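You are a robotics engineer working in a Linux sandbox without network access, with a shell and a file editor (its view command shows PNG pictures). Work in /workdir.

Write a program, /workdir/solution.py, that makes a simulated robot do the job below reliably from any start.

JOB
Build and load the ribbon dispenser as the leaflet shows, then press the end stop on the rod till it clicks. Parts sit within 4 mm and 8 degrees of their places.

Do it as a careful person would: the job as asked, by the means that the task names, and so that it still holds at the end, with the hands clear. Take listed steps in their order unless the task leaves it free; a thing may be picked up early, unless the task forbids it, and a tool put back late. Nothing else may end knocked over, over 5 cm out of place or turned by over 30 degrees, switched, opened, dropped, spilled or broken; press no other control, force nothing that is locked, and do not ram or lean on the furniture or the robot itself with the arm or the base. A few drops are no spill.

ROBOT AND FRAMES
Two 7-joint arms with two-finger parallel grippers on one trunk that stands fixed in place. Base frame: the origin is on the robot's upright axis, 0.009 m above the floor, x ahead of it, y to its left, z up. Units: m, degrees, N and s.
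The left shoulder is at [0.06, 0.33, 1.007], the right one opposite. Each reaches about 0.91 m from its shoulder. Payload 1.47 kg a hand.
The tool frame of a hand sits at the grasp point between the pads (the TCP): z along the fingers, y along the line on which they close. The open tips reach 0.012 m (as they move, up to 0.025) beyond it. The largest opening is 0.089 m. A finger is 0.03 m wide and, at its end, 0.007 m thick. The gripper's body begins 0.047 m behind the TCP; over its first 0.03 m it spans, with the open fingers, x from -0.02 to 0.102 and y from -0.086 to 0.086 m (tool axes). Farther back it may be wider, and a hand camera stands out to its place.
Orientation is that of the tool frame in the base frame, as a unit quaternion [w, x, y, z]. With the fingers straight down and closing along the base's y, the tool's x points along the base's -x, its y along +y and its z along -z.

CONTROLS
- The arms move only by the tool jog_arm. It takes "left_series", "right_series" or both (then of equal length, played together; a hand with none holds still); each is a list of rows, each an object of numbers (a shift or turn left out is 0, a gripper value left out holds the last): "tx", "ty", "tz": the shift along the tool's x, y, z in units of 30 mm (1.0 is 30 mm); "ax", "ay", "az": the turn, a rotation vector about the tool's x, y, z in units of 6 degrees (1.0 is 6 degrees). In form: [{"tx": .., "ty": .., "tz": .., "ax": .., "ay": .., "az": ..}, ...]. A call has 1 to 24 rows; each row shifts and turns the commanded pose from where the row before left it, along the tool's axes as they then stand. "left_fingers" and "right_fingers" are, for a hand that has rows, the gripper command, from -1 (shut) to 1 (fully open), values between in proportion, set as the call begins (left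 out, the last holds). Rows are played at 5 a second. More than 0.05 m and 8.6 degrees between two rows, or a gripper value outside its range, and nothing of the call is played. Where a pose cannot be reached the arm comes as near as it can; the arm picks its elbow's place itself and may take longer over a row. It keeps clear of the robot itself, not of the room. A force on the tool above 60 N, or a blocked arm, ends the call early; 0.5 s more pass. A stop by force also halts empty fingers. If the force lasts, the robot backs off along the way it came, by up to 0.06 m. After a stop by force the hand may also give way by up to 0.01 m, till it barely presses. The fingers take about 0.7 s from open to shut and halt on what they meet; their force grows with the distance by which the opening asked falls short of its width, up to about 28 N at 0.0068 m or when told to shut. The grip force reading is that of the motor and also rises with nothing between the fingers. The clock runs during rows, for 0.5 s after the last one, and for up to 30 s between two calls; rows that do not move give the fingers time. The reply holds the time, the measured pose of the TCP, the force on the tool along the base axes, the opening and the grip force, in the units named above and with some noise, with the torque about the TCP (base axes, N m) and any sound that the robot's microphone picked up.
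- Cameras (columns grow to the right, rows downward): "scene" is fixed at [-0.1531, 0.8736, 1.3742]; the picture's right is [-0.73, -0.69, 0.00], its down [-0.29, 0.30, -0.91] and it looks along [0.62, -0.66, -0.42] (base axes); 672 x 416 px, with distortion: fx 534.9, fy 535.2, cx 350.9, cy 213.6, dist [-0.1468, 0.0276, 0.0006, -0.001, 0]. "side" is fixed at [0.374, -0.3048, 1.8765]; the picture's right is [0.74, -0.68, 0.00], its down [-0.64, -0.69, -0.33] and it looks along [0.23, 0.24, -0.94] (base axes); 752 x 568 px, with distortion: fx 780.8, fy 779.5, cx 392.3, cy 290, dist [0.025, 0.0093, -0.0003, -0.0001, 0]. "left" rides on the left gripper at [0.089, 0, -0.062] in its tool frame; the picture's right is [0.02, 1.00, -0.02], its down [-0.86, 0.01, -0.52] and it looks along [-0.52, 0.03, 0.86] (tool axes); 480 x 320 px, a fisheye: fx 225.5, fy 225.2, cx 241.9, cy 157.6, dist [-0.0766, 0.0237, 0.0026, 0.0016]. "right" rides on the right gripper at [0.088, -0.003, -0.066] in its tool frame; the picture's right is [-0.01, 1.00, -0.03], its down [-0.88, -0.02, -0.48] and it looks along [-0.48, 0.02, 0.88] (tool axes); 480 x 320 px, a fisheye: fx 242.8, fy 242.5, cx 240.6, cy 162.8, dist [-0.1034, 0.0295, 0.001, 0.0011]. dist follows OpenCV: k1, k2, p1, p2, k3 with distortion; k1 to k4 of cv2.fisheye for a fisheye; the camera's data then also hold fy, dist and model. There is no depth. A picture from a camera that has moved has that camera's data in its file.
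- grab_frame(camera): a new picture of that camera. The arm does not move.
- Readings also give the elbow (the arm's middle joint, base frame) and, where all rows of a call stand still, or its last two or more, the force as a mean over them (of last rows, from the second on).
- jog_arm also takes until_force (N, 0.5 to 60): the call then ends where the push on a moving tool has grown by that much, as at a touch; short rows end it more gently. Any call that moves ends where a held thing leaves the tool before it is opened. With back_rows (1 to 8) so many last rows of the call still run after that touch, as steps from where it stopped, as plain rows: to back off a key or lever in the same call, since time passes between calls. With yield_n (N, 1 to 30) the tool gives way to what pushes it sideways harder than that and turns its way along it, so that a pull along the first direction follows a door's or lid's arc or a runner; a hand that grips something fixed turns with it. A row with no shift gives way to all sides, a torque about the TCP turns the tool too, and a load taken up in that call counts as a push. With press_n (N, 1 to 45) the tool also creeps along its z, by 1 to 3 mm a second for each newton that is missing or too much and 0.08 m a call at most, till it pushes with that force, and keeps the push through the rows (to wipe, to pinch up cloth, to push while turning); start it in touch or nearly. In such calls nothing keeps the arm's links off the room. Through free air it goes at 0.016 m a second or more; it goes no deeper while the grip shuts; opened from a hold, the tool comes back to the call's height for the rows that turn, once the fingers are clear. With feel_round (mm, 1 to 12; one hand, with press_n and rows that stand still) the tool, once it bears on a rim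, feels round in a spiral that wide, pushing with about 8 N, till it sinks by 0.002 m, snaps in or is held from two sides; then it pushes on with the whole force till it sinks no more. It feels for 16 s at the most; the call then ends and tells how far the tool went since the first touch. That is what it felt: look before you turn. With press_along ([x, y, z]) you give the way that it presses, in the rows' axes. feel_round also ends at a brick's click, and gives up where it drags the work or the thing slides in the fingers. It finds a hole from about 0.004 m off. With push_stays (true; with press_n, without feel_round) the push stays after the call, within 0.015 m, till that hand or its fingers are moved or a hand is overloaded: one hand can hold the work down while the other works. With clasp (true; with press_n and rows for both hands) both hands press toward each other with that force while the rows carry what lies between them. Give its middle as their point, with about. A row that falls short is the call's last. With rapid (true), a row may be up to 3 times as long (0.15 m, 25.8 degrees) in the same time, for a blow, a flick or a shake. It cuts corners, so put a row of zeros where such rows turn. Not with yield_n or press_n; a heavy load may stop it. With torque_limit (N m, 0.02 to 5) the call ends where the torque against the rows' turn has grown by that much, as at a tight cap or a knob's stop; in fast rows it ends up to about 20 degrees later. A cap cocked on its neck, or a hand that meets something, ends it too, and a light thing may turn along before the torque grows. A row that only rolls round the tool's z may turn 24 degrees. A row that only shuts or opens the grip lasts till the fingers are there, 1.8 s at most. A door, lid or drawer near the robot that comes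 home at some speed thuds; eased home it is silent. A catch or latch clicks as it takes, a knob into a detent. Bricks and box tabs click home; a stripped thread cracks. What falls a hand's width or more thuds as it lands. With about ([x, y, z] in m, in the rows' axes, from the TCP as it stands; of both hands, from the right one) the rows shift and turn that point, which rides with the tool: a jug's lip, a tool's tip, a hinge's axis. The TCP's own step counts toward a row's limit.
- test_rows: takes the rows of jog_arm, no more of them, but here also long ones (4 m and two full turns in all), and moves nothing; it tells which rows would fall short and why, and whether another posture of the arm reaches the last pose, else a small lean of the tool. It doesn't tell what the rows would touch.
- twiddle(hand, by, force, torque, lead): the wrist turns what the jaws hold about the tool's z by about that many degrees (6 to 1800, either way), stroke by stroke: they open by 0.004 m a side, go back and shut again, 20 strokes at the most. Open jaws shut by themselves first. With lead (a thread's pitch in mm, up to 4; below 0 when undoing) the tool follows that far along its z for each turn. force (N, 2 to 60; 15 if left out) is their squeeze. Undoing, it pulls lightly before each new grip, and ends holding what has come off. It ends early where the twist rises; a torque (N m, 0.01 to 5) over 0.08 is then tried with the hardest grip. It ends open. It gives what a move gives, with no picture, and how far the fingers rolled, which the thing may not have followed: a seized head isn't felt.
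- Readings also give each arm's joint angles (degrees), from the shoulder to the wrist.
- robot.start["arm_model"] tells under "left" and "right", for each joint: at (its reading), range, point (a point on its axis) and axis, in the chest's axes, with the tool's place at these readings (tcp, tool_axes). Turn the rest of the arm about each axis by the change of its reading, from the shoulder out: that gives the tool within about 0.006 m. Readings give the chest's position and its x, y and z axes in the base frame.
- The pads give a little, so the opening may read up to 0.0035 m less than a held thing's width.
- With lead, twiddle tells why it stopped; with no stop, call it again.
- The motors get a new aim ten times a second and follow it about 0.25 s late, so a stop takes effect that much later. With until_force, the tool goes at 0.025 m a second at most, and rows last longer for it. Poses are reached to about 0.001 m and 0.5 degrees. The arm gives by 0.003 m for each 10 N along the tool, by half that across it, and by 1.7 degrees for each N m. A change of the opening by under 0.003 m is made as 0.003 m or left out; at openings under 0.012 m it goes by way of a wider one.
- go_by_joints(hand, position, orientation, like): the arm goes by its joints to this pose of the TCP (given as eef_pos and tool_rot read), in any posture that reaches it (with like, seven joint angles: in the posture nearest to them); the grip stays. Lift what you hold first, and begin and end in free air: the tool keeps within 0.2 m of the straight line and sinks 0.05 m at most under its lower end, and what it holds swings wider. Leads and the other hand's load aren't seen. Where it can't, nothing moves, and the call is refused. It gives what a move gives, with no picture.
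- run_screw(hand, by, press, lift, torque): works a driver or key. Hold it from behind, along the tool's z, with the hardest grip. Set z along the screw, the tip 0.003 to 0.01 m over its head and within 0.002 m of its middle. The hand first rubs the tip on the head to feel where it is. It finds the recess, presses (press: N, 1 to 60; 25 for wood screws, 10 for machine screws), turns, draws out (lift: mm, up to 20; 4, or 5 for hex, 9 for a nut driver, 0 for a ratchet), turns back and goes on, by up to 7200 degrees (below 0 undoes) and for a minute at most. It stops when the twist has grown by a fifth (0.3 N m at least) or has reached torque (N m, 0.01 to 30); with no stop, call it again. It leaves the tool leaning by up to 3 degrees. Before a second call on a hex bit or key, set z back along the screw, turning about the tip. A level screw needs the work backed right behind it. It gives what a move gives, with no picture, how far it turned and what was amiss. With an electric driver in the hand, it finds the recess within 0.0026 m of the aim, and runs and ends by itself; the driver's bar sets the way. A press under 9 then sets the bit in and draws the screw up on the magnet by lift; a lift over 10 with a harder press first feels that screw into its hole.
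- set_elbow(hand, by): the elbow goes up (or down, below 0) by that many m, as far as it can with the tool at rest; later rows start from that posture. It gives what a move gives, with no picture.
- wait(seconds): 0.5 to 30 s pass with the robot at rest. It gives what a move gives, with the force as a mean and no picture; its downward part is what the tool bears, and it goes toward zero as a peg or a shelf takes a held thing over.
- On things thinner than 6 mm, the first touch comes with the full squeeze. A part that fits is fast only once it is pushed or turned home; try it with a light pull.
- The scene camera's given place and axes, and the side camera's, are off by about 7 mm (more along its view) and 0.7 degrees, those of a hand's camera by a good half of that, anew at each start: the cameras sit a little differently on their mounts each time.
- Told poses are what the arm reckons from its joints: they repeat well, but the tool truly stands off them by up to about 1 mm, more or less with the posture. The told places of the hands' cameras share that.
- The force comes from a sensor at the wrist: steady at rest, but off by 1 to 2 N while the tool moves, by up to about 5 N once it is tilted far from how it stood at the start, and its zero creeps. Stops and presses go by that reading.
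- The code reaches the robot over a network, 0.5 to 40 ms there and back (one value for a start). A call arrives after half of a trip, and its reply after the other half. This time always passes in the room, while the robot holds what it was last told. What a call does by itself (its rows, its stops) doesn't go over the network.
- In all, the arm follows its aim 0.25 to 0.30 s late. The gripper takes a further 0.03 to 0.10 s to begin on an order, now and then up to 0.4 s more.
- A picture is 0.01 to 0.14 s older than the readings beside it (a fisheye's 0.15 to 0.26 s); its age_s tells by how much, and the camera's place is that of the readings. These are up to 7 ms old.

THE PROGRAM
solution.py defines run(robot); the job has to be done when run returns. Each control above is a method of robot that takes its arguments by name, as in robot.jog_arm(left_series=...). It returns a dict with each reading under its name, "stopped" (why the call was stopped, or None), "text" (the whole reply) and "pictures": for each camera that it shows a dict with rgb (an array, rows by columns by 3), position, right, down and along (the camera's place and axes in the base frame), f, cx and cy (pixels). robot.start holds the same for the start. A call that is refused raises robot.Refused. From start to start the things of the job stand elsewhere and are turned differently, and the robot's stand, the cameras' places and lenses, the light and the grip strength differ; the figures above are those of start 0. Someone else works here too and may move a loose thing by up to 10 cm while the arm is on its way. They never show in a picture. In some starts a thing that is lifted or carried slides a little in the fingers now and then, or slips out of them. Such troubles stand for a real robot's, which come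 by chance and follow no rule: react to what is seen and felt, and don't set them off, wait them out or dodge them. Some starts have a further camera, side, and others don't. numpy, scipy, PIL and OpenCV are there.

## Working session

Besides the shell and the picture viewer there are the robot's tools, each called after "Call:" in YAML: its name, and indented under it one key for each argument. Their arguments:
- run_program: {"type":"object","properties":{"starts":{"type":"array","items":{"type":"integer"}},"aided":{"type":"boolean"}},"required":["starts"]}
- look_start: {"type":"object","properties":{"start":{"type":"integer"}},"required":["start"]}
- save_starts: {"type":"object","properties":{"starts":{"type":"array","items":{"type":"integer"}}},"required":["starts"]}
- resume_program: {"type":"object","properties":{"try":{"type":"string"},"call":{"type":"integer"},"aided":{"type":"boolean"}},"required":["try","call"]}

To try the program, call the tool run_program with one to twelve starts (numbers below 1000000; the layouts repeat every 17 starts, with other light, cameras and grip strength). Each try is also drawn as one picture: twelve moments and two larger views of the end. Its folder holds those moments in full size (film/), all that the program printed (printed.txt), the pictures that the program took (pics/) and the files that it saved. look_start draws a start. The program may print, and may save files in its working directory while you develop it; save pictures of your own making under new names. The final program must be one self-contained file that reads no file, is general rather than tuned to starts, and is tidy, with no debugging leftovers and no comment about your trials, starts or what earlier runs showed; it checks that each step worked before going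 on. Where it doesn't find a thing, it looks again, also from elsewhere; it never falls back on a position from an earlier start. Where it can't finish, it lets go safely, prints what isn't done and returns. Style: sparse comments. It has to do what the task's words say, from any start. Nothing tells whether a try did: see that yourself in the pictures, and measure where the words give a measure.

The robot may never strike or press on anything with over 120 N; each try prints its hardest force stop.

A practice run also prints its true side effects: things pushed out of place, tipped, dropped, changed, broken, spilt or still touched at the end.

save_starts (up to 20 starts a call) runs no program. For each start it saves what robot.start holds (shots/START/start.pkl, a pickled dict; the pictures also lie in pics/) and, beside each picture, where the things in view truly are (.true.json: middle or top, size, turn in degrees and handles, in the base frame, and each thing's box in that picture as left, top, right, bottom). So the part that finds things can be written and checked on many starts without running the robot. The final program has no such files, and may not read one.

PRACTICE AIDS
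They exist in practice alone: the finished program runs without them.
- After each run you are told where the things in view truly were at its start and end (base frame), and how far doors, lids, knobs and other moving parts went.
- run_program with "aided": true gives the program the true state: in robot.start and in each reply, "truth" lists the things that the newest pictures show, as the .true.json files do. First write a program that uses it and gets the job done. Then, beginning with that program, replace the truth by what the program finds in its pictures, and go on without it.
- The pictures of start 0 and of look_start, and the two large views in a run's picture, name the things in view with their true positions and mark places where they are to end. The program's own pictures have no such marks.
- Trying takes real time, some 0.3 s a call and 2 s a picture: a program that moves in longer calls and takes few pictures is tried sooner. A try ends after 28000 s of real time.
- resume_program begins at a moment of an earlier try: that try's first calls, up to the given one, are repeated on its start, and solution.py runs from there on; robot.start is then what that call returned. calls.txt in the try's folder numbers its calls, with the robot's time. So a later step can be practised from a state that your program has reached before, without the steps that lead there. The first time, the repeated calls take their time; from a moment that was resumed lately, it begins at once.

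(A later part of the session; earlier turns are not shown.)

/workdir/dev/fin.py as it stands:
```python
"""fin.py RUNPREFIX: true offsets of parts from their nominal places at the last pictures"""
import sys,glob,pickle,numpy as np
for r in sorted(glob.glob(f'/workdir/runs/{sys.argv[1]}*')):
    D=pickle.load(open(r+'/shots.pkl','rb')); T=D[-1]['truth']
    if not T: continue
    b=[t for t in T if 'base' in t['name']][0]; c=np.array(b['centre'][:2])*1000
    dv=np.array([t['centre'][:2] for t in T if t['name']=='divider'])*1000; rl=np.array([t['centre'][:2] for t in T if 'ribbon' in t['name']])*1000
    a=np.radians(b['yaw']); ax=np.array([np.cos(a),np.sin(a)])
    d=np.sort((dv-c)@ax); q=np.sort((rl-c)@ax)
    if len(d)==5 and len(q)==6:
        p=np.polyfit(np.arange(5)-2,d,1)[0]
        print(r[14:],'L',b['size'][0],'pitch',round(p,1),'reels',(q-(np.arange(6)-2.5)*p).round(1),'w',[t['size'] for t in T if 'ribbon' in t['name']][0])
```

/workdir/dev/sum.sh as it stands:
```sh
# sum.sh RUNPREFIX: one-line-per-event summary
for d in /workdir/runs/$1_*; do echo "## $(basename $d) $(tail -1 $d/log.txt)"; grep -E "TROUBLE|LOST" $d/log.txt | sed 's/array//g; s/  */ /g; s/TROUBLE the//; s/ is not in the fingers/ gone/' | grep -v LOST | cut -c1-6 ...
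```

Call:
run_program:
  starts: [60,57,77,78,79,80,81,82,83,84,85,86]
  aided: true

```text
start 60: the program ran to its end; ended at 1154 s after 754 calls; force stops 0; side effects: none; picture: runs/028_start60/film.png
truly, at the start (base frame, m): dispenser base middle [0.72, -0.142, 0.752], turned 143.0 degrees; red ribbon reel middle [0.768, 0.133, 0.756], turned 156.0 degrees; orange ribbon reel middle [0.791, 0.032, 0.755], turned -144.0 degrees; yellow ribbon reel middle [0.664, 0.122, 0.755], turned -40.0 degrees; green ribbon reel middle [0.69, 0.009, 0.756], turned 12.0 degrees; purple ribbon reel middle [0.679, 0.06, 0.756], turned 12.0 degrees; blue ribbon reel middle [0.78, 0.083, 0.756], turned 13.0 degrees; divider middle [0.695, -0.453, 0.75], turned 56.0 degrees; divider middle [0.674, -0.513, 0.75], turned 56.0 degrees; divider middle [0.65, -0.549, 0.75], turned 56.0 degrees; divider middle [0.63, -0.573, 0.75], turned 55.0 degrees; divider middle [0.606, -0.599, 0.75], turned 61.0 degrees; dispenser rod middle [0.587, -0.508, 0.745], turned 162.0 degrees; end stop middle [0.58, -0.425, 0.742], turned 148.0 degrees; note card middle [0.592, 0.752, 0.765], turned -9.0 degrees; divider tray middle [0.599, -0.515, 0.735], turned -124.0 degrees
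truly, at the end (base frame, m): dispenser base middle [0.619, -0.175, 0.752], turned -91.0 degrees; red ribbon reel middle [0.62, -0.098, 0.762], turned 179.0 degrees; orange ribbon reel middle [0.62, -0.13, 0.762], turned 179.0 degrees; yellow ribbon reel middle [0.62, -0.156, 0.762], turned -1.0 degrees; green ribbon reel middle [0.619, -0.189, 0.762], turned 179.0 degrees; purple ribbon reel middle [0.619, -0.219, 0.763], turned 179.0 degrees; blue ribbon reel middle [0.619, -0.25, 0.762], turned 179.0 degrees; divider middle [0.619, -0.235, 0.757], turned 89.0 degrees; divider middle [0.619, -0.205, 0.757], turned 90.0 degrees; divider middle [0.619, -0.175, 0.757], turned 90.0 degrees; divider middle [0.62, -0.145, 0.757], turned 90.0 degrees; divider middle [0.62, -0.115, 0.757], turned 90.0 degrees; dispenser rod middle [0.619, -0.181, 0.763], turned 180.0 degrees; end stop middle [0.619, -0.065, 0.763], turned 0.0 degrees; divider tray middle [0.599, -0.516, 0.735], turned -124.0 degrees
Not done well enough: putting on the end stop.

start 57: the program ran to its end; ended at 1047 s after 713 calls; force stops 0; side effects: none; picture: runs/028_start57/film.png
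truly, at the start (base frame, m): dispenser base middle [0.729, 0.123, 0.741], turned 110.0 degrees; red ribbon reel middle [0.711, 0.452, 0.745], turned 92.0 degrees; orange ribbon reel middle [0.728, 0.309, 0.744], turned -124.0 degrees; yellow ribbon reel middle [0.759, 0.349, 0.745], turned 141.0 degrees; green ribbon reel middle [0.679, 0.412, 0.745], turned 146.0 degrees; purple ribbon reel middle [0.791, 0.389, 0.744], turned -143.0 degrees; blue ribbon reel middle [0.648, 0.372, 0.745], turned 85.0 degrees; divider middle [0.677, -0.128, 0.739], turned 97.0 degrees; divider middle [0.675, -0.151, 0.739], turned 89.0 degrees; divider middle [0.689, -0.226, 0.739], turned 93.0 degrees; divider middle [0.691, -0.255, 0.739], turned 97.0 degrees; divider middle [0.695, -0.316, 0.739], turned 84.0 degrees; dispenser rod middle [0.606, -0.225, 0.73], turned 94.0 degrees; end stop middle [0.555, -0.163, 0.731], turned -173.0 degrees; divider tray middle [0.627, -0.22, 0.724], turned -83.0 degrees
truly, at the end (base frame, m): dispenser base middle [0.621, 0.033, 0.741], turned -89.0 degrees; red ribbon reel middle [0.62, 0.109, 0.752], turned -179.0 degrees; orange ribbon reel middle [0.621, 0.077, 0.751], turned -179.0 degrees; yellow ribbon reel middle [0.621, 0.047, 0.751], turned -179.0 degrees; green ribbon reel middle [0.622, 0.019, 0.751], turned -179.0 degrees; purple ribbon reel middle [0.622, -0.012, 0.752], turned -179.0 degrees; blue ribbon reel middle [0.622, -0.042, 0.751], turned 1.0 degrees; divider middle [0.621, 0.062, 0.746], turned 91.0 degrees; divider middle [0.621, 0.092, 0.746], turned 91.0 degrees; divider middle [0.623, -0.027, 0.746], turned 91.0 degrees; divider middle [0.622, 0.003, 0.746], turned 91.0 degrees; divider middle [0.622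, 0.033, 0.746], turned 91.0 degrees; dispenser rod middle [0.621, 0.026, 0.752], turned 1.0 degrees; end stop middle [0.619, 0.14, 0.752], turned 1.0 degrees; reel tray middle [0.719, 0.381, 0.725], turned -128.0 degrees; divider tray middle [0.627, -0.22, 0.724], turned -83.0 degrees

start 77: the program ran to its end; ended at 1184 s after 774 calls; force stops 0; side effects: none; picture: runs/028_start77/film.png
truly, at the start (base frame, m): dispenser base middle [0.72, -0.142, 0.752], turned 143.0 degrees; red ribbon reel middle [0.768, 0.133, 0.756], turned 156.0 degrees; orange ribbon reel middle [0.791, 0.032, 0.755], turned -144.0 degrees; yellow ribbon reel middle [0.664, 0.122, 0.755], turned -40.0 degrees; green ribbon reel middle [0.69, 0.009, 0.756], turned 12.0 degrees; purple ribbon reel middle [0.679, 0.06, 0.756], turned 12.0 degrees; blue ribbon reel middle [0.78, 0.083, 0.756], turned 13.0 degrees; divider middle [0.695, -0.453, 0.75], turned 56.0 degrees; divider middle [0.674, -0.513, 0.75], turned 56.0 degrees; divider middle [0.65, -0.549, 0.75], turned 56.0 degrees; divider middle [0.63, -0.573, 0.75], turned 55.0 degrees; divider middle [0.606, -0.599, 0.75], turned 61.0 degrees; dispenser rod middle [0.587, -0.508, 0.745], turned 162.0 degrees; end stop middle [0.58, -0.425, 0.742], turned 148.0 degrees; divider tray middle [0.599, -0.515, 0.735], turned -124.0 degrees; note card middle [0.592, 0.752, 0.765], turned -9.0 degrees
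truly, at the end (base frame, m): dispenser base middle [0.624, -0.181, 0.752], turned -90.0 degrees; red ribbon reel middle [0.624, -0.104, 0.762], turned 180.0 degrees; orange ribbon reel middle [0.624, -0.134, 0.762], turned 180.0 degrees; yellow ribbon reel middle [0.624, -0.166, 0.762], turned 0.0 degrees; green ribbon reel middle [0.624, -0.196, 0.762], turned 180.0 degrees; purple ribbon reel middle [0.624, -0.226, 0.762], turned 180.0 degrees; blue ribbon reel middle [0.624, -0.256, 0.762], turned 180.0 degrees; divider middle [0.624, -0.241, 0.757], turned 90.0 degrees; divider middle [0.624, -0.21, 0.757], turned 90.0 degrees; divider middle [0.624, -0.18, 0.757], turned 90.0 degrees; divider middle [0.625, -0.15, 0.757], turned 90.0 degrees; divider middle [0.624, -0.12, 0.757], turned 90.0 degrees; dispenser rod middle [0.623, -0.187, 0.763], turned 180.0 degrees; end stop middle [0.624, -0.072, 0.763], turned 0.0 degrees; divider tray middle [0.6, -0.515, 0.735], turned -123.0 degrees; note card middle [0.592, 0.752, 0.765], turned -9.0 degrees

start 78: the program ran to its end; ended at 943 s after 665 calls; force stops 0; side effects: none; picture: runs/028_start78/film.png
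truly, at the start (base frame, m): dispenser base middle [0.656, 0.296, 0.745], turned -174.0 degrees; yellow ribbon reel middle [0.527, 0.536, 0.749], turned 176.0 degrees; orange ribbon reel middle [0.621, 0.466, 0.749], turned 170.0 degrees; green ribbon reel middle [0.517, 0.461, 0.748], turned -12.0 degrees; purple ribbon reel middle [0.64, 0.569, 0.748], turned 146.0 degrees; red ribbon reel middle [0.63, 0.518, 0.749], turned 170.0 degrees; blue ribbon reel middle [0.536, 0.588, 0.749], turned 169.0 degrees; divider middle [0.725, 0.097, 0.742], turned 104.0 degrees; divider middle [0.751, 0.041, 0.742], turned 91.0 degrees; divider middle [0.76, 0.018, 0.742], turned 89.0 degrees; divider middle [0.758, -0.028, 0.742], turned 99.0 degrees; divider middle [0.743, -0.109, 0.742], turned 76.0 degrees; dispenser rod middle [0.676, -0.005, 0.737], turned -59.0 degrees; end stop middle [0.622, 0.06, 0.734], turned -178.0 degrees; reel tray middle [0.579, 0.527, 0.728], turned -100.0 degrees; divider tray middle [0.69, -0.004, 0.727], turned -89.0 degrees
truly, at the end (base frame, m): dispenser base middle [0.616, 0.261, 0.745], turned -104.0 degrees; yellow ribbon reel middle [0.634, 0.336, 0.755], turned 166.0 degrees; orange ribbon reel middle [0.627, 0.305, 0.755], turned -14.0 degrees; green ribbon reel middle [0.62, 0.277, 0.755], turned -14.0 degrees; purple ribbon reel middle [0.612, 0.246, 0.755], turned -14.0 degrees; red ribbon reel middle [0.605, 0.216, 0.755], turned -14.0 degrees; blue ribbon reel middle [0.597, 0.185, 0.755], turned -14.0 degrees; divider middle [0.602, 0.201, 0.749], turned 76.0 degrees; divider middle [0.609, 0.232, 0.749], turned 76.0 degrees; divider middle [0.616, 0.261, 0.749], turned 76.0 degrees; divider middle [0.623, 0.29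, 0.749], turned 76.0 degrees; divider middle [0.631, 0.32, 0.749], turned 76.0 degrees; dispenser rod middle [0.614, 0.254, 0.755], turned -14.0 degrees; end stop middle [0.642, 0.368, 0.755], turned 166.0 degrees; reel tray middle [0.579, 0.527, 0.728], turned -100.0 degrees

start 79: the program ran to its end; ended at 996 s after 692 calls; force stops 0; side effects: none; picture: runs/028_start79/film.png
truly, at the start (base frame, m): dispenser base middle [0.713, -0.028, 0.748], turned -5.0 degrees; green ribbon reel middle [0.777, 0.24, 0.752], turned 41.0 degrees; orange ribbon reel middle [0.657, 0.231, 0.752], turned -93.0 degrees; blue ribbon reel middle [0.756, 0.19, 0.752], turned -93.0 degrees; purple ribbon reel middle [0.736, 0.14, 0.751], turned -117.0 degrees; red ribbon reel middle [0.636, 0.181, 0.752], turned 87.0 degrees; yellow ribbon reel middle [0.677, 0.281, 0.752], turned 44.0 degrees; divider middle [0.723, -0.225, 0.746], turned 69.0 degrees; divider middle [0.697, -0.282, 0.746], turned 65.0 degrees; divider middle [0.678, -0.342, 0.746], turned 68.0 degrees; divider middle [0.659, -0.363, 0.746], turned 65.0 degrees; divider middle [0.612, -0.413, 0.746], turned 52.0 degrees; dispenser rod middle [0.607, -0.289, 0.74], turned -86.0 degrees; end stop middle [0.588, -0.204, 0.737], turned 153.0 degrees; note card middle [0.466, 0.887, 0.76], turned -5.0 degrees; powdered card middle [0.579, 0.863, 0.76], turned -14.0 degrees
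truly, at the end (base frame, m): dispenser base middle [0.643, -0.029, 0.748], turned -90.0 degrees; green ribbon reel middle [0.643, 0.051, 0.758], turned -180.0 degrees; orange ribbon reel middle [0.643, 0.017, 0.759], turned 0.0 degrees; blue ribbon reel middle [0.643, -0.012, 0.758], turned -180.0 degrees; purple ribbon reel middle [0.643, -0.045, 0.759], turned 0.0 degrees; red ribbon reel middle [0.643, -0.075, 0.758], turned 0.0 degrees; yellow ribbon reel middle [0.643, -0.107, 0.758], turned 0.0 degrees; divider middle [0.643, -0.091, 0.752], turned 90.0 degrees; divider middle [0.643, -0.06, 0.752], turned 90.0 degrees; divider middle [0.644, -0.029, 0.752], turned 90.0 degrees; divider middle [0.643, 0.003, 0.752], turned 90.0 degrees; divider middle [0.643, 0.034, 0.752], turned 90.0 degrees; dispenser rod middle [0.643, -0.035, 0.759], turned 0.0 degrees; end stop middle [0.642, 0.085, 0.759], turned 1.0 degrees; divider tray middle [0.624, -0.299, 0.73], turned -116.0 degrees; reel tray middle [0.706, 0.21, 0.73], turned -112.0 degrees

start 80: the program ran to its end; ended at 1056 s after 702 calls; force stops 0; side effects: none; picture: runs/028_start80/film.png
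truly, at the start (base frame, m): dispenser base middle [0.665, -0.235, 0.739], turned -167.0 degrees; red ribbon reel middle [0.686, 0.161, 0.741], turned -112.0 degrees; orange ribbon reel middle [0.782, 0.126, 0.742], turned 147.0 degrees; blue ribbon reel middle [0.65, 0.065, 0.741], turned -98.0 degrees; green ribbon reel middle [0.765, 0.077, 0.742], turned 160.0 degrees; yellow ribbon reel middle [0.747, 0.029, 0.741], turned 62.0 degrees; purple ribbon reel middle [0.668, 0.113, 0.743], turned -175.0 degrees; divider middle [0.637, -0.4, 0.736], turned 124.0 degrees; divider middle [0.667, -0.468, 0.736], turned 104.0 degrees; divider middle [0.676, -0.516, 0.736], turned 111.0 degrees; divider middle [0.678, -0.552, 0.736], turned 94.0 degrees; divider middle [0.699, -0.578, 0.736], turned 107.0 degrees; dispenser rod middle [0.602, -0.518, 0.731], turned 5.0 degrees; end stop middle [0.533, -0.471, 0.728], turned -162.0 degrees; divider tray middle [0.615, -0.514, 0.721], turned -73.0 degrees; reel tray middle [0.716, 0.095, 0.722], turned -110.0 degrees
truly, at the end (base frame, m): dispenser base middle [0.619, -0.13, 0.739], turned -89.0 degrees; red ribbon reel middle [0.617, -0.054, 0.748], turned 1.0 degrees; orange ribbon reel middle [0.618, -0.084, 0.748], turned -179.0 degrees; blue ribbon reel middle [0.619, -0.115, 0.748], turned 1.0 degrees; green ribbon reel middle [0.619, -0.145, 0.749], turned 1.0 degrees; yellow ribbon reel middle [0.62, -0.174, 0.748], turned -179.0 degrees; purple ribbon reel middle [0.621, -0.205, 0.748], turned -179.0 degrees; divider middle [0.621, -0.189, 0.743], turned 91.0 degrees; divider middle [0.62, -0.16, 0.743], turned 91.0 degrees; divider middle [0.619, -0.13, 0.743], turned 91.0 degrees; divider middle [0.618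, -0.099, 0.743], turned 91.0 degrees; divider middle [0.618, -0.07, 0.743], turned 91.0 degrees; dispenser rod middle [0.619, -0.135, 0.749], turned -178.0 degrees; end stop middle [0.616, -0.02, 0.749], turned -178.0 degrees; divider tray middle [0.615, -0.514, 0.721], turned -73.0 degrees; powdered card middle [0.569, 0.758, 0.752], turned -11.0 degrees

start 81: the program ran to its end; ended at 1033 s after 728 calls; force stops 0; side effects: none; picture: runs/028_start81/film.png
truly, at the start (base frame, m): dispenser base middle [0.7, -0.102, 0.747], turned -116.0 degrees; green ribbon reel middle [0.661, 0.107, 0.752], turned 129.0 degrees; orange ribbon reel middle [0.767, 0.106, 0.75], turned -104.0 degrees; purple ribbon reel middle [0.662, 0.213, 0.75], turned -82.0 degrees; yellow ribbon reel middle [0.768, 0.211, 0.75], turned 109.0 degrees; red ribbon reel middle [0.661, 0.16, 0.752], turned -157.0 degrees; blue ribbon reel middle [0.767, 0.159, 0.751], turned -179.0 degrees; divider middle [0.679, -0.302, 0.745], turned 70.0 degrees; divider middle [0.672, -0.345, 0.745], turned 60.0 degrees; divider middle [0.681, -0.376, 0.745], turned 79.0 degrees; divider middle [0.672, -0.42, 0.745], turned 79.0 degrees; divider middle [0.673, -0.452, 0.745], turned 78.0 degrees; dispenser rod middle [0.606, -0.361, 0.74], turned -175.0 degrees; end stop middle [0.567, -0.284, 0.737], turned 168.0 degrees; divider tray middle [0.62, -0.364, 0.729], turned -101.0 degrees; reel tray middle [0.714, 0.159, 0.73], turned -91.0 degrees
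truly, at the end (base frame, m): dispenser base middle [0.624, -0.079, 0.747], turned -90.0 degrees; green ribbon reel middle [0.625, -0.001, 0.758], turned 180.0 degrees; orange ribbon reel middle [0.625, -0.032, 0.757], turned 180.0 degrees; purple ribbon reel middle [0.625, -0.062, 0.757], turned 0.0 degrees; yellow ribbon reel middle [0.624, -0.094, 0.757], turned 180.0 degrees; red ribbon reel middle [0.624, -0.124, 0.758], turned 0.0 degrees; blue ribbon reel middle [0.624, -0.156, 0.757], turned 0.0 degrees; divider middle [0.624, -0.141, 0.752], turned 89.0 degrees; divider middle [0.625, -0.11, 0.752], turned 89.0 degrees; divider middle [0.625, -0.08, 0.752], turned 90.0 degrees; divider middle [0.625, -0.048, 0.752], turned 90.0 degrees; divider middle [0.625, -0.018, 0.752], turned 90.0 degrees; dispenser rod middle [0.624, -0.085, 0.758], turned 180.0 degrees; end stop middle [0.624, 0.033, 0.758], turned 180.0 degrees; divider tray middle [0.622, -0.366, 0.729], turned -101.0 degrees

start 82: the program ran to its end; ended at 992 s after 692 calls; force stops 0; side effects: none; picture: runs/028_start82/film.png
truly, at the start (base frame, m): dispenser base middle [0.687, -0.045, 0.75], turned -91.0 degrees; blue ribbon reel middle [0.672, 0.118, 0.754], turned 179.0 degrees; orange ribbon reel middle [0.682, 0.224, 0.753], turned -76.0 degrees; yellow ribbon reel middle [0.788, 0.213, 0.754], turned -83.0 degrees; purple ribbon reel middle [0.783, 0.161, 0.754], turned 179.0 degrees; red ribbon reel middle [0.778, 0.108, 0.753], turned -118.0 degrees; green ribbon reel middle [0.677, 0.171, 0.754], turned 179.0 degrees; divider middle [0.67, -0.247, 0.748], turned 91.0 degrees; divider middle [0.649, -0.28, 0.748], turned 105.0 degrees; divider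 middle [0.671, -0.319, 0.748], turned 77.0 degrees; divider middle [0.669, -0.395, 0.748], turned 88.0 degrees; divider middle [0.674, -0.424, 0.748], turned 91.0 degrees; dispenser rod middle [0.595, -0.338, 0.743], turned -11.0 degrees; end stop middle [0.54, -0.272, 0.74], turned -179.0 degrees; divider tray middle [0.61, -0.337, 0.732], turned -89.0 degrees; note card middle [0.455, 0.838, 0.762], turned -7.0 degrees
truly, at the end (base frame, m): dispenser base middle [0.621, -0.081, 0.75], turned -90.0 degrees; blue ribbon reel middle [0.622, -0.005, 0.761], turned 0.0 degrees; orange ribbon reel middle [0.621, -0.035, 0.76], turned 0.0 degrees; yellow ribbon reel middle [0.621, -0.066, 0.76], turned 180.0 degrees; purple ribbon reel middle [0.621, -0.098, 0.76], turned 180.0 degrees; red ribbon reel middle [0.621, -0.127, 0.76], turned 180.0 degrees; green ribbon reel middle [0.62, -0.157, 0.761], turned 0.0 degrees; divider middle [0.621, -0.143, 0.755], turned 89.0 degrees; divider middle [0.621, -0.112, 0.755], turned 89.0 degrees; divider middle [0.622, -0.081, 0.755], turned 90.0 degrees; divider middle [0.622, -0.05, 0.755], turned 90.0 degrees; divider middle [0.622, -0.019, 0.755], turned 90.0 degrees; dispenser rod middle [0.62, -0.087, 0.761], turned 180.0 degrees; end stop middle [0.621, 0.031, 0.761], turned 0.0 degrees; divider tray middle [0.614, -0.34, 0.732], turned -90.0 degrees

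start 83: the program ran to its end; ended at 984 s after 671 calls; force stops 0; side effects: none; picture: runs/028_start83/film.png
truly, at the start (base frame, m): dispenser base middle [0.735, -0.127, 0.757], turned -139.0 degrees; red ribbon reel middle [0.659, 0.046, 0.76], turned -96.0 degrees; orange ribbon reel middle [0.774, 0.146, 0.761], turned 48.0 degrees; yellow ribbon reel middle [0.667, 0.153, 0.76], turned -89.0 degrees; green ribbon reel middle [0.767, 0.038, 0.761], turned -8.0 degrees; purple ribbon reel middle [0.663, 0.1, 0.761], turned -7.0 degrees; blue ribbon reel middle [0.77, 0.092, 0.761], turned 57.0 degrees; divider middle [0.709, -0.392, 0.755], turned 57.0 degrees; divider middle [0.695, -0.457, 0.755], turned 71.0 degrees; divider middle [0.689, -0.486, 0.755], turned 67.0 degrees; divider middle [0.653, -0.557, 0.755], turned 59.0 degrees; divider middle [0.64, -0.599, 0.755], turned 63.0 degrees; dispenser rod middle [0.607, -0.473, 0.749], turned -79.0 degrees; end stop middle [0.578, -0.391, 0.746], turned 160.0 degrees; reel tray middle [0.717, 0.096, 0.739], turned -94.0 degrees; divider tray middle [0.62, -0.478, 0.739], turned -109.0 degrees
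truly, at the end (base frame, m): dispenser base middle [0.623, -0.14, 0.757], turned -91.0 degrees; red ribbon reel middle [0.625, -0.061, 0.767], turned -1.0 degrees; orange ribbon reel middle [0.624, -0.092, 0.767], turned 179.0 degrees; yellow ribbon reel middle [0.623, -0.126, 0.767], turned 179.0 degrees; green ribbon reel middle [0.623, -0.155, 0.767], turned 179.0 degrees; purple ribbon reel middle [0.622, -0.186, 0.768], turned 179.0 degrees; blue ribbon reel middle [0.622, -0.218, 0.768], turned 179.0 degrees; divider middle [0.623, -0.203, 0.762], turned 89.0 degrees; divider middle [0.622, -0.171, 0.762], turned 89.0 degrees; divider middle [0.623, -0.14, 0.762], turned 89.0 degrees; divider middle [0.623, -0.108, 0.762], turned 89.0 degrees; divider middle [0.624, -0.077, 0.762], turned 89.0 degrees; dispenser rod middle [0.622, -0.147, 0.768], turned 179.0 degrees; end stop middle [0.624, -0.026, 0.768], turned 179.0 degrees; divider tray middle [0.62, -0.479, 0.739], turned -109.0 degrees; note card middle [0.474, 0.793, 0.769], turned -6.0 degrees

start 84: the program ran to its end; ended at 959 s after 650 calls; force stops 0; side effects: none; picture: runs/028_start84/film.png
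truly, at the start (base frame, m): dispenser base middle [0.695, 0.057, 0.743], turned 179.0 degrees; blue ribbon reel middle [0.716, 0.239, 0.747], turned 9.0 degrees; orange ribbon reel middle [0.594, 0.327, 0.747], turned 11.0 degrees; purple ribbon reel middle [0.612, 0.216, 0.747], turned 37.0 degrees; yellow ribbon reel middle [0.699, 0.343, 0.747], turned -8.0 degrees; red ribbon reel middle [0.707, 0.291, 0.747], turned -5.0 degrees; green ribbon reel middle [0.603, 0.274, 0.746], turned 117.0 degrees; divider middle [0.809, -0.166, 0.741], turned 62.0 degrees; divider middle [0.773, -0.212, 0.741], turned 73.0 degrees; divider middle [0.77, -0.254, 0.741], turned 95.0 degrees; divider middle [0.765, -0.302, 0.741], turned 78.0 degrees; divider middle [0.739, -0.377, 0.741], turned 71.0 degrees; dispenser rod middle [0.701, -0.253, 0.735], turned -76.0 degrees; end stop middle [0.666, -0.174, 0.732], turned 166.0 degrees; reel tray middle [0.655, 0.283, 0.726], turned -81.0 degrees
truly, at the end (base frame, m): dispenser base middle [0.62, 0.021, 0.743], turned -89.0 degrees; blue ribbon reel middle [0.62, 0.1, 0.753], turned -179.0 degrees; orange ribbon reel middle [0.62, 0.067, 0.754], turned 1.0 degrees; purple ribbon reel middle [0.62, 0.036, 0.753], turned 1.0 degrees; yellow ribbon reel middle [0.621, 0.007, 0.753], turned 1.0 degrees; red ribbon reel middle [0.621, -0.025, 0.754], turned 1.0 degrees; green ribbon reel middle [0.621, -0.057, 0.753], turned 1.0 degrees; divider middle [0.621, -0.01, 0.747], turned 91.0 degrees; divider middle [0.622, -0.041, 0.747], turned 91.0 degrees; divider middle [0.621, 0.021, 0.747], turned 91.0 degrees; divider middle [0.621, 0.052, 0.747], turned 91.0 degrees; divider middle [0.62, 0.083, 0.747], turned 91.0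 degrees; dispenser rod middle [0.62, 0.015, 0.754], turned -179.0 degrees; end stop middle [0.618, 0.134, 0.754], turned 1.0 degrees; reel tray middle [0.655, 0.283, 0.726], turned -81.0 degrees; divider tray middle [0.717, -0.257, 0.725], turned -104.0 degrees

start 85: the program ran to its end; ended at 1024 s after 688 calls; force stops 0; side effects: none; picture: runs/028_start85/film.png
truly, at the start (base frame, m): dispenser base middle [0.705, 0.038, 0.738], turned -153.0 degrees; green ribbon reel middle [0.593, 0.262, 0.741], turned 32.0 degrees; orange ribbon reel middle [0.652, 0.359, 0.741], turned 26.0 degrees; purple ribbon reel middle [0.565, 0.305, 0.74], turned -72.0 degrees; red ribbon reel middle [0.679, 0.316, 0.742], turned 83.0 degrees; blue ribbon reel middle [0.706, 0.273, 0.742], turned 88.0 degrees; yellow ribbon reel middle [0.62, 0.218, 0.74], turned -41.0 degrees; divider middle [0.771, -0.167, 0.735], turned 80.0 degrees; divider middle [0.758, -0.224, 0.735], turned 87.0 degrees; divider middle [0.761, -0.268, 0.735], turned 95.0 degrees; divider middle [0.748, -0.293, 0.735], turned 80.0 degrees; divider middle [0.731, -0.352, 0.735], turned 79.0 degrees; dispenser rod middle [0.682, -0.238, 0.73], turned -56.0 degrees; end stop middle [0.644, -0.166, 0.727], turned -10.0 degrees; reel tray middle [0.636, 0.289, 0.721], turned -58.0 degrees
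truly, at the end (base frame, m): dispenser base middle [0.623, 0.02, 0.738], turned -90.0 degrees; green ribbon reel middle [0.623, 0.095, 0.747], turned -180.0 degrees; orange ribbon reel middle [0.623, 0.062, 0.747], turned -180.0 degrees; purple ribbon reel middle [0.623, 0.035, 0.748], turned 0.0 degrees; red ribbon reel middle [0.623, 0.008, 0.748], turned 0.0 degrees; blue ribbon reel middle [0.623, -0.022, 0.748], turned 0.0 degrees; yellow ribbon reel middle [0.624, -0.052, 0.747], turned 0.0 degrees; divider middle [0.624, -0.039, 0.742], turned 90.0 degrees; divider middle [0.624, -0.009, 0.742], turned 90.0 degrees; divider middle [0.624, 0.02, 0.742], turned 90.0 degrees; divider middle [0.624, 0.05, 0.742], turned 90.0 degrees; divider middle [0.624, 0.08, 0.742], turned 90.0 degrees; dispenser rod middle [0.623, 0.015, 0.748], turned 180.0 degrees; end stop middle [0.623, 0.129, 0.748], turned 0.0 degrees; reel tray middle [0.636, 0.289, 0.721], turned -58.0 degrees; divider tray middle [0.696, -0.24, 0.72], turned -100.0 degrees

start 86: the program ran to its end; ended at 1060 s after 717 calls; force stops 0; side effects: none; picture: runs/028_start86/film.png
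truly, at the start (base frame, m): dispenser base middle [0.743, 0.033, 0.746], turned -39.0 degrees; yellow ribbon reel middle [0.64, 0.248, 0.75], turned 169.0 degrees; orange ribbon reel middle [0.761, 0.331, 0.749], turned -91.0 degrees; green ribbon reel middle [0.659, 0.35, 0.749], turned -168.0 degrees; purple ribbon reel middle [0.741, 0.229, 0.749], turned 170.0 degrees; red ribbon reel middle [0.751, 0.28, 0.75], turned 169.0 degrees; blue ribbon reel middle [0.649, 0.299, 0.75], turned 166.0 degrees; divider middle [0.734, -0.235, 0.744], turned 93.0 degrees; divider middle [0.746, -0.274, 0.744], turned 94.0 degrees; divider middle [0.74, -0.325, 0.744], turned 86.0 degrees; divider middle [0.764, -0.346, 0.744], turned 98.0 degrees; divider middle [0.771, -0.389, 0.744], turned 98.0 degrees; dispenser rod middle [0.684, -0.314, 0.739], turned -156.0 degrees; end stop middle [0.623, -0.256, 0.736], turned -172.0 degrees
truly, at the end (base frame, m): dispenser base middle [0.62, -0.098, 0.746], turned -90.0 degrees; yellow ribbon reel middle [0.62, -0.023, 0.757], turned 0.0 degrees; orange ribbon reel middle [0.62, -0.054, 0.756], turned -180.0 degrees; green ribbon reel middle [0.62, -0.082, 0.756], turned 0.0 degrees; purple ribbon reel middle [0.62, -0.114, 0.757], turned 0.0 degrees; red ribbon reel middle [0.62, -0.143, 0.756], turned 0.0 degrees; blue ribbon reel middle [0.62, -0.173, 0.756], turned 0.0 degrees; divider middle [0.62, -0.158, 0.75], turned 90.0 degrees; divider middle [0.62, -0.127, 0.75], turned 90.0 degrees; divider middle [0.621, -0.067, 0.75], turned 90.0 degrees; divider middle [0.62, -0.037, 0.75], turned 90.0 degrees; divider middle [0.62, -0.098, 0.75], turned 90.0 degrees; dispenser rod middle [0.619, -0.104, 0.757], turned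 -180.0 degrees; end stop middle [0.619, 0.012, 0.757], turned 0.0 degrees; divider tray middle [0.7, -0.321, 0.729], turned -81.0 degrees; reel tray middle [0.7, 0.289, 0.729], turned -101.0 degrees
```

```bash
cd /workdir; bash dev/sum.sh 028 2>&1 | grep -v '^$' | cut -c1-300; python dev/fin.py 028 | cut -c1-80; tail -32 runs/028_start60/log.txt | cut -c1-260
```

```text
## 028_start57 710 END True robot 1047 real 1137 cpu 115
586  stop gone ;
## 028_start60 752 END True robot 1154 real 1248 cpu 158
## 028_start77 772 END True robot 1184 real 1264 cpu 130
640  stop gone ;
## 028_start78 662 END True robot 943 real 1021 cpu 70
## 028_start79 690 END True robot 996 real 1031 cpu 73
573  stop gone ;
## 028_start80 699 END True robot 1056 real 1154 cpu 113
## 028_start81 726 END True robot 1033 real 1079 cpu 80
573  stop gone ;
## 028_start82 690 END True robot 992 real 1046 cpu 78
571  stop gone ;
## 028_start83 668 END True robot 984 real 1036 cpu 93
## 028_start84 648 END True robot 959 real 1079 cpu 103
## 028_start85 686 END True robot 1024 real 1084 cpu 119
## 028_start86 715 END True robot 1060 real 1116 cpu 122
028_start57 L 0.191 pitch 29.7 reels [-1.7  0.6  0.9 -0.8  0.5  0.7] w [0.05, 0.
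028_start60 L 0.194 pitch 30.0 reels [-2. -0. -4. -1. -1. -0.] w [0.051, 0.051, 
028_start77 L 0.194 pitch 30.2 reels [-1.5 -1.7  0.1 -0.1 -0.3 -0.5] w [0.051, 0
028_start78 L 0.197 pitch 30.5 reels [-1.   0.3 -1.3  0.3  0.6  2.2] w [0.052, 0
028_start79 L 0.201 pitch 31.3 reels [-1.8  1.  -1.3  0.3 -1.  -0.2] w [0.053, 0
028_start80 L 0.193 pitch 29.9 reels [-1.2 -1.1 -0.   0.  -0.9  0.2] w [0.051, 0
028_start81 L 0.199 pitch 30.8 reels [-1.  -0.8 -1.6 -0.4 -1.2  0. ] w [0.052, 0
028_start82 L 0.198 pitch 31.0 reels [ 1.5  0.5  0.5  1.5 -0.5 -1.5] w [0.052, 0
028_start83 L 0.202 pitch 31.5 reels [-0.3 -0.8  1.8 -0.8 -1.2 -0.7] w [0.053, 0
028_start84 L 0.198 pitch 31.0 reels [-1.5  0.5  0.5 -1.5 -0.5  0.5] w [0.052, 0
028_start85 L 0.191 pitch 29.7 reels [-0.8  2.5 -0.2 -2.8 -2.5 -2.2] w [0.05, 0.
028_start86 L 0.194 pitch 30.2 reels [ 0.5  1.3 -0.9  0.9 -0.3 -0.5] w [0.051, 0
684   CENTRE yellow -3.586576835378594 [ 0.6  0.2 -9.3 -0.1  0.   0.1]
690   track base 0.84 [-2.  -1.8  1.9] true err [-1.4  0.5  0.2]
690   track yellow 0.65 [ 1.1  3.7 -0. ] true err [-0.3  0.3  1. ]
696   CENTRE green -3.7324277921581768 [ 0.4  0.1 -0.   0.2 -0.  -0. ]
704   track base 0.9 [ 0.2 -0.1  0.4] true err [-1.2  0.4  0.5]
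704   track green 0.46 [1.3 1.8 0.1] true err [0.1 1.1 1.6]
704 == pressing the end stop home
722   press 4.4 -1.7
723   press 8.3 -1.4
724   press 11.4 -1.1
725   ! jog_arm ['snap']
725   press 15.0 -1.0
727 == checking the dispenser
737   track base 0.53 [ 3.7  1.7 -1.5] true err [ 2.5  2.1 -1. ]
737   track red 0.61 [-3.6  1.2 -1.9] true err [ 0.2  1.8 -2. ]
737   track orange 0.64 [-3.4  0.  -1.4] true err [-0.5  2.5 -1.5]
737   track yellow 0.61 [-2.6  3.6 -1.4] true err [-0.7  1.9 -1.5]
737   track green 0.63 [-1.7  0.9 -1.9] true err [ 0.4  1.9 -2. ]
737   track blue 0.64 [-0.   0.4 -1.3] true err [ 0.2  2.  -1.4]
737   track purple 0.67 [-0.8  1.  -1.4] true err [ 0.3  1.8 -2.5]
737   track divider 0.67 [-2.4  0.2 -0.5] true err [-0.   2.4 -1.9]
737   track divider 0.73 [-2.   0.2 -0.7] true err [ 0.5  2.3 -2.1]
737   track divider 0.7 [-0.6  0.3 -0.5] true err [-0.   2.1 -1.9]
737   track divider 0.63 [-1.1  0.1 -0.6] true err [ 0.4  2.1 -2. ]
737   track divider 0.46 [-2.7 -1.6  0.1] true err [ 0.6  0.9 -1.3]
737   track rod 0.72 [0.4 2.6 0.1] true err [ 2.3  2.3 -1.2]
737   track stop 0.66 [-5.7  0.3  0.7] true err [ 0.1  0.2 -1.9]
737   inspected [('red', array([-76.6,  -3.7,  -1.9])), ('orange', array([-45.2,  -3.4,  -1.4])), ('yellow', array([-18.7,  -2.7,  -1.4])), ('green', array([14.3, -1.7, -1.9])), ('blue', array([75.1, -0. , -1.3])), ('purple', array([44.3, -0.9, -1.4])), ('divi
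742   CENTRE yellow -3.546533793657062 [-0.3 -0.2 -7.5 -0.  -0.1  0.2]
748   track base 0.87 [-3.3 -1.9  1.3] true err [-0.8  0.2  0.2]
748   track yellow 0.67 [ 1.3  3.6 -0. ] true err [-0.4 -0.1  1.2]
752 END True robot 1154 real 1248 cpu 158
```

```bash
cd /workdir && grep -n -A1 "== checking" runs/028_start*/log.txt runs/027_start*/log.txt | grep "track base" | sed 's/runs\///; s/\/log.txt-[0-9]*-/ /; s/  */ /g' | awk '{printf "%s %s %s | ", $1,$2,$5; if (NR%6==0) print ""}'; echo; grep -E "fingers|scene|track base" runs/028_start60/log.txt | cut -c1-110 | sed 's/  */ /g' | awk 'NR<8 || NR%3==0'; cat dev/lab.py; cat /tmp/t10.py; cat dev/rec.py
```

```text
028_start57 516 0.63 | 028_start57 570 0.65 | 028_start57 614 0.65 | 028_start57 668 0.68 | 028_start57 706 0.66 | 028_start60 512 0.56 | 
028_start60 578 0.55 | 028_start60 678 0.59 | 028_start60 737 0.53 | 028_start77 523 0.7 | 028_start77 588 0.67 | 028_start77 668 0.66 | 
028_start77 719 0.65 | 028_start77 768 0.66 | 028_start78 500 0.73 | 028_start78 567 0.8 | 028_start78 623 0.77 | 028_start78 658 0.81 | 
028_start79 497 0.71 | 028_start79 557 0.77 | 028_start79 602 0.76 | 028_start79 656 0.78 | 028_start79 686 0.8 | 028_start80 511 0.62 | 
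028_start80 564 0.66 | 028_start80 662 0.68 | 028_start80 695 0.71 | 028_start81 501 0.77 | 028_start81 555 0.75 | 028_start81 601 0.77 | 
028_start81 691 0.77 | 028_start81 722 0.76 | 028_start82 500 0.72 | 028_start82 555 0.75 | 028_start82 599 0.75 | 028_start82 652 0.75 | 
028_start82 686 0.78 | 028_start83 500 0.75 | 028_start83 553 0.74 | 028_start83 627 0.75 | 028_start83 664 0.77 | 028_start84 504 0.64 | 
028_start84 557 0.64 | 028_start84 611 0.64 | 028_start84 644 0.64 | 028_start85 495 0.64 | 028_start85 574 0.66 | 028_start85 652 0.67 | 
028_start85 682 0.68 | 028_start86 547 0.63 | 028_start86 633 0.68 | 028_start86 680 0.66 | 028_start86 711 0.67 | 027_start55 567 0.56 | 
027_start55 651 0.57 | 027_start55 747 0.6 | 027_start55 786 0.59 | 027_start66 505 0.81 | 027_start66 590 0.81 | 027_start66 638 0.79 | 
027_start66 670 0.82 | 027_start67 525 0.67 | 027_start67 579 0.68 | 027_start67 623 0.69 | 027_start67 668 0.66 | 027_start67 773 0.69 | 
027_start67 806 0.67 | 027_start68 493 0.61 | 027_start68 571 0.63 | 027_start68 621 0.64 | 027_start68 661 0.66 | 027_start69 502 0.74 | 
027_start69 543 0.74 | 027_start69 625 0.75 | 027_start69 673 0.74 | 027_start69 707 0.75 | 027_start70 500 0.7 | 027_start70 591 0.69 | 
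027_start70 762 0.72 | 027_start70 785 0.72 | 027_start71 543 0.69 | 027_start71 620 0.71 | 027_start71 694 0.69 | 027_start71 730 0.69 | 
027_start72 567 0.76 | 027_start72 621 0.7 | 027_start72 699 0.76 | 027_start72 722 0.77 | 027_start73 540 0.69 | 027_start73 608 0.7 | 
027_start73 664 0.71 | 027_start73 700 0.68 | 027_start74 594 0.65 | 027_start74 647 0.67 | 027_start74 709 0.69 | 027_start74 744 0.69 | 
027_start75 500 0.67 | 027_start75 597 0.7 | 027_start75 658 0.71 | 027_start75 697 0.76 | 027_start76 520 0.68 | 027_start76 586 0.71 | 
027_start76 705 0.7 | 027_start76 793 0.73 | 027_start76 824 0.72 | 
34 fingers 0.8 [ 2. -0.3 -1.2]
34 fingers 0.82 [-4.5 -3.7 4.6]
34 scene 725.1 0.974 [0.2 0.9 0.3] [0.17, 0.15, 0.17] 396
81 fingers 0.83 [ 0. 0.2 -0.1]
81 fingers 0.83 [ 0. -0.2 0. ]
81 scene 724.2 0.975 [ 0.2 0.9 -0.6] [0.21, 0.22, 0.25] 2589
85 track base 0.67 [-0.3 0.3 0.8] true err [-0.1 1.1 0.2]
108 track base 0.77 [0.5 0.2 0.9] true err [ 0.5 -0.7 0.3]
148 track base 0.75 [-0.2 -4.2 0.3] true err [-0.7 0.3 0.2]
205 track base 0.59 [ 0.3 -0.4 0.2] true err [-0.5 0.3 0.5]
261 track base 0.81 [-0.5 -2.8 -0.1] true err [-1.2 0.2 0.1]
321 track base 0.72 [ 0.8 0.8 -1.4] true err [-0. 1. -1.3]
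367 track base 0.8 [0.1 0.3 0. ] true err [-0.7 0.3 0.6]
419 track base 0.65 [-0.1 -0.3 1.2] true err [-0.4 1.1 -0.2]
468 track base 0.8 [-0.7 -0.3 1. ] true err [-1.1 0.5 0.7]
512 track base 0.56 [ 1.9 1.6 -1.8] true err [ 1.1 2.1 -1.1]
568 track base 0.81 [0.4 3.2 0.4] true err [1. 1.5 0.6]
601 track base 0.79 [ 0.4 -0.3 0.5] true err [-0.6 -0.1 0.8]
678 track base 0.59 [ 1.9 1.4 -0.8] true err [ 0.6 2.2 -1.7]
737 track base 0.53 [ 3.7 1.7 -1.5] true err [ 2.5 2.1 -1. ]
import glob,pickle,time,sys
def log(*a): print(*a)
def true_err(b): return None
exec(compile(''.join(open(f).read() for f in sorted(glob.glob('/workdir/src/*.py'))),'/workdir/dev/all.py','exec'))
open('/workdir/dev/all.py','w').write(''.join(open(f).read() for f in sorted(glob.glob('/workdir/src/*.py'))))
np.set_printoptions(precision=2,suppress=True,linewidth=170)
cv2.setNumThreads(1)
def tcp_of(r,h):
    q=r[h+'_tool_rot']; return frame(np.array(r[h+'_eef_pos'])*1000,Rotation.from_quat([*q[1:],q[0]]).as_matrix())
_g={}
def gshape(w):
    w=round(w)
    if w not in _g: _g[w]=gripper_shape(w)
    return _g[w]
def load(run,idx=None):
    D=pickle.load(open(f'/workdir/runs/{run}/shots.pkl','rb')); cams={h:Camera() for h in('left','right')}; S=[]
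    for i,d in enumerate(D):
        if idx is not None and i not in idx: continue
        s=Shot(d,cams[d['cam']],[Body(gshape(d['read'][h+'_gripper_width']*1000),tcp_of(d['read'],h)) for h in cams]); s.d=d; s.i=i; s.tag=d['tag']; S.append(s)
    return S,cams
def truth_bodies(S):
    out=[]
    T=[t for s in S for t in s.d['truth'] or []]; sc=[t['size'][0]/.198 for t in T if t['name']=='dispenser base']; sc=sc[0] if sc else 1
    for t in T:
        b=truth_body(t,sc)
        if b and not any(o.name==b.name and (b.name!='divider' or norm(o.centre-b.centre)<8) for o in out): out.append(b)
    return out
def truth_body(t,sc):
    c=np.array(t['centre'])*1000.; n=t['name']; y=t['yaw']; z0=t['foot_top_z'][0]*1000
    if n=='dispenser base': b=Body(BASE,frame([c[0],c[1],(z0+c[2]-28*sc)/2],turn('z',y)),sc,'base')
    elif n=='divider': b=Body(DIVIDER,frame(c+[0,0,-(DIVIDER_FOOT+DIVIDER_TOP)/2*sc],turn('z',y)),sc,'divider')
    elif 'ribbon' in n: b=Body(REEL,frame(c,turn('z',y)),sc,n.split()[0])
    elif n=='dispenser rod': b=Body(ROD,frame(c,turn('z',y)),sc,'rod')
    elif n=='end stop': b=Body(STOP,frame(c,turn('z',y)),sc,'stop')
    elif 'tray' in n: b=Body(TRAYS[n!='reel tray'],frame([c[0],c[1],z0],turn('z',y)),sc,n)
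    else: return None
    b.t=t; return b
def draw(s,B,k=3,box=None,dots=True,found=False):
    im=cv2.resize(s.rgb[:,:,::-1],None,fx=k,fy=k,interpolation=cv2.INTER_CUBIC); allp=[]
    for b in B:
        p,t=s.outline(b,[o for o in B if o is not b])
        if len(p)==0: continue
        uv=s.project(p); allp.append(uv)
        if dots:
            for u in (uv+.5)*k-.5: cv2.circle(im,(int(round(u[0])),int(round(u[1]))),1,(255,0,0),-1)
    if box:
        c=(np.vstack(allp[:1]).min(0)+np.vstack(allp[:1]).max(0))/2*k if allp else np.array([240,160])*k
        im=cv2.getRectSubPix(im,box,(float(int(c[0]))+.5,float(int(c[1]))+.5))
    cv2.putText(im,f'{getattr(s,"i","")} {getattr(s,"tag","")}',(4,16),0,.5,(0,0,255),1)
    return im
def sheet(ims,n,name='a'):
    ims=list(ims)
    while len(ims)%n: ims.append(ims[0]*0)
    cv2.imwrite(f'/workdir/v/{name}.png',np.vstack([np.hstack(ims[i:i+n]) for i in range(0,len(ims),n)]))
R12=[f'012_start{n}' for n in (20,21,22,23,24,25,26,27,28,29,32,35)]
R13=['013_start21','013_start26','013_start27']
def survey(run):
    S,cams=load(run,list(range(13))+[15,16,17,21] if run[:3]=='012' else list(range(25)))
    f=f'/tmp/cal_{run}.pkl'
    try: P,cloud=pickle.load(open(f,'rb'))
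    except Exception: cloud=calibrate(S,list(cams.values())); P=[c.pose for c in cams.values()]; pickle.dump((P,cloud),open(f,'wb'))
    for c,p in zip(cams.values(),P): c.pose=p
    return S,cams,cloud
def scene_of(run):
    S,cams,cloud=survey(run); f=f'/tmp/sc_{run}.pkl'
    try:
        d=pickle.load(open(f,'rb')); sc=Scene.__new__(Scene); sc.parts=[]; sc.base=Body(BASE,*d[0],'base'); sc.trays=[Body(s,*x) for s,x in zip(TRAYS,d[1:])]; sc.table=sc.base.centre[2]; sc.scale=sc.base.scale; sc.leaflet=sc.find_leaflet(cloud); sc.front=(0,400); sc.page=leaflet_frame(sc.leaflet,sc.table)
    except FileNotFoundError:
        sc=Scene(cloud,[s for s in S if s.tag=='survey']); pickle.dump([(b.pose,b.scale) for b in sc.bodies],open(f,'wb'))
    sc.learn_colours(S); return S,cams,sc
def replay(run,calls=None):
    """shots with the cameras and beliefs that the program had"""
    D=pickle.load(open(f'/workdir/runs/{run}/shots.pkl','rb')); S=[]; cams={h:Camera() for h in('left','right')}
    for h,c in cams.items(): c.pose,c.white,c.wood=D[-1]['cams'][h]
    shapes={**SHAPES}
    for i,d in enumerate(D):
        if calls is not None and not any(a<=d['call']<=b for a,b in [c if isinstance(c,tuple) else (c,c) for c in calls]): continue
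        s=Shot(d,cams[d['cam']],[Body(gshape(d['read'][h+'_gripper_width']*1000),tcp_of(d['read'],h)) for h in cams]); s.d=d; s.i=d['call']; s.tag=d['tag']
        s.B=[Body(shapes[n] if n else TRAYS[k-1],p,sc,n) for k,(n,p,sc) in enumerate(d['belief'])]
        s.T=[b for b in (truth_body(t,s.B[0].scale if s.B else 1) for t in d['truth'] or []) if b]
        s.tcp=tcp_of(d['read'],d['cam']); S.append(s)
    return S
def nm(L,n): return [b for b in L if b.name==n][0]
def scene_from(B,run=None):
    sc=Scene.__new__(Scene); m=list(pickle.load(open(f'/workdir/runs/{run}/marks.pkl','rb')).values())[-1]; sc.page=m['page']; R=m['room'].astype(np.float32); L=Layers([]); sc.base,sc.trays,sc.parts,sc.front=B[0],B[1:3],B[3:],(0,400); sc.table=B[0].centre[2]; sc.scale=B[0].scale; sc.room=lambda p:sample(R,L.cells(p)[None])[0]; sc.front=m.get('front',(0,400)); return sc
exec(open('/workdir/dev/lab.py').read())
import types
def jobof(run,call=None):
    D=pickle.load(open(f'/workdir/runs/{run}/shots.pkl','rb'))
    c=call or next(d['call'] for d in D if len(d['belief'])>10) if any(len(d['belief'])>10 for d in D) else D[-1]['call']
    S=replay(run,[c]); sc=scene_from(S[0].B,run)
    job=Job(types.SimpleNamespace(start=S[0].d['read'])); job.scene=sc; link=job.link; link.page=sc.page; job.planner=Planner(link,sc)
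    return job,S
if __name__=='__main__':
  for run in sys.argv[1:]:
    job,S=jobof(run); sc=job.scene; P=job.planner
    t=time.time(); pl=P.base_places(); print(run,'base',sc.base.centre[:2].round(),'trays',[t.centre[:2].round() for t in sc.trays],len(pl),[(round(c,2),q[:2,3].round(),round(heading(q[:3,0]))) for c,q in pl[:1]],round(time.time()-t,1))
import pickle, time, traceback
np.set_printoptions(precision=1, suppress=True, linewidth=250, legacy='1.25')
_log = open('log.txt', 'w'); REC = None
def log(*a):
    print(REC.n if REC else '', *a, file=_log, flush=True)
    if REC and a[0] in ('==', ' take'): REC.tag = str(a[1])[:12]
    if REC and a[0] == '==' and REC.job.order:
        j = REC.job; sc = j.scene
        REC.marks[REC.n] = dict(B=[(b.name, b.pose, b.scale) for b in sc.bodies], flags=[(b.way_known, b.lost) for b in sc.bodies], title=a[1], front=sc.front, state=(j.site, j.clicked), order=j.order, page=j.link.page,
            table=sc.table, room=np.minimum(sc.dbg, 255).astype(np.uint8), arms=[(a.camera.pose, a.camera.white, a.camera.wood, a.aim) for a in j.link.arms])
def true_err(b):
    key = {'base': 'dispenser base', 'rod': 'dispenser rod', 'stop': 'end stop', 'divider': 'divider'}.get(b.name, b.name + ' ribbon reel')
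    c = b.outer({'base': (0, 0, 27.9), 'divider': (0, 0, -6.45), 'rod': (2, 0, 0), 'stop': (-1.2, 0, 0)}.get(b.name, (0, 0, 0)))
    for s in REC.shots[::-1][:25]:
        T = [c - np.array(t['centre']) * 1000 for t in s['truth'] or [] if t['name'] == key]
        if T and (b.name != 'divider' or min(map(norm, T)) < 12): return min(T, key=norm)
class Rec:
    def __init__(s, robot):
        s.robot, s.start, s.Refused, s.shots, s.last, s.tag, s.n = robot, robot.start, robot.Refused, [], robot.start, '', 0; s.marks = {}
    def __getattr__(s, name):
        def call(**a):
            r = getattr(s.robot, name)(**a)
            s.n += 1
            if name == 'grab_frame':
                d = dict(r['pictures'][a['camera']]); d.update(cam=a['camera'], tag=s.tag, truth=r.get('truth'), call=s.n,
                    read={k: v for k, v in s.last.items() if k not in ('pictures', 'text', 'truth')})
                sc = s.job.scene
                d['belief'] = [(b.name, b.pose, b.scale) for b in sc.bodies] if sc else []
                d['cams'] = {a.name: (a.camera.pose, a.camera.white, a.camera.wood) for a in s.job.link.arms}
                s.shots.append(d)
            else:
                s.last = r
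                x = [k for k in r if 'reach' in k or 'approached' in k]
                if r.get('heard'): x.append(r['heard'])
                if r['stopped'] and 'as much as was asked' not in r['stopped']: x.append(r['stopped'])
                if x: log('  !', name, x)
            return r
        return call
def run(robot):
    global REC
    REC = Rec(robot); t = time.time()
    try:
        REC.job = Job(REC)
        if 'MARK' in globals(): restore(REC.job)
        REC.job.run()
    except Exception:
        log(traceback.format_exc()); print('CRASH')
    finally:
        log('END', REC.job.clicked, 'robot', round(REC.last['time']), 'real', round(time.time() - t), 'cpu', round(time.process_time())); pickle.dump(REC.shots, open('shots.pkl', 'wb')); pickle.dump(REC.marks, open('marks.pkl', 'wb'))
def restore(j):
    import base64, zlib
    m = pickle.loads(zlib.decompress(base64.b64decode(MARK))); sc = j.scene = Scene.__new__(Scene); REC.n = m['n']
    B = [Body(SHAPES[n] if n else TRAYS[k - 1], p, s, n) for k, (n, p, s) in enumerate(m['B'])]
    sc.base, sc.trays, sc.parts, sc.table, sc.scale, sc.dbg = B[0], B[1:3], B[3:], m['table'], B[0].scale, m['room'].astype(np.float32)
    sc.front, sc.page = m['front'], m['page']; j.site, j.clicked = m['state']; j.inspected = 'check' not in m['title']
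    for b, f in zip(B, m['flags']): b.way_known, b.lost = f
    L = Layers([]); sc.room = lambda p: sample(sc.dbg, L.cells(p)[None])[0]
    j.order, j.link.page, j.planner = m['order'], m['page'], Planner(j.link, sc)
    for a, x in zip(j.link.arms, m['arms']): a.camera.pose, a.camera.white, a.camera.wood, a.aim = x
```

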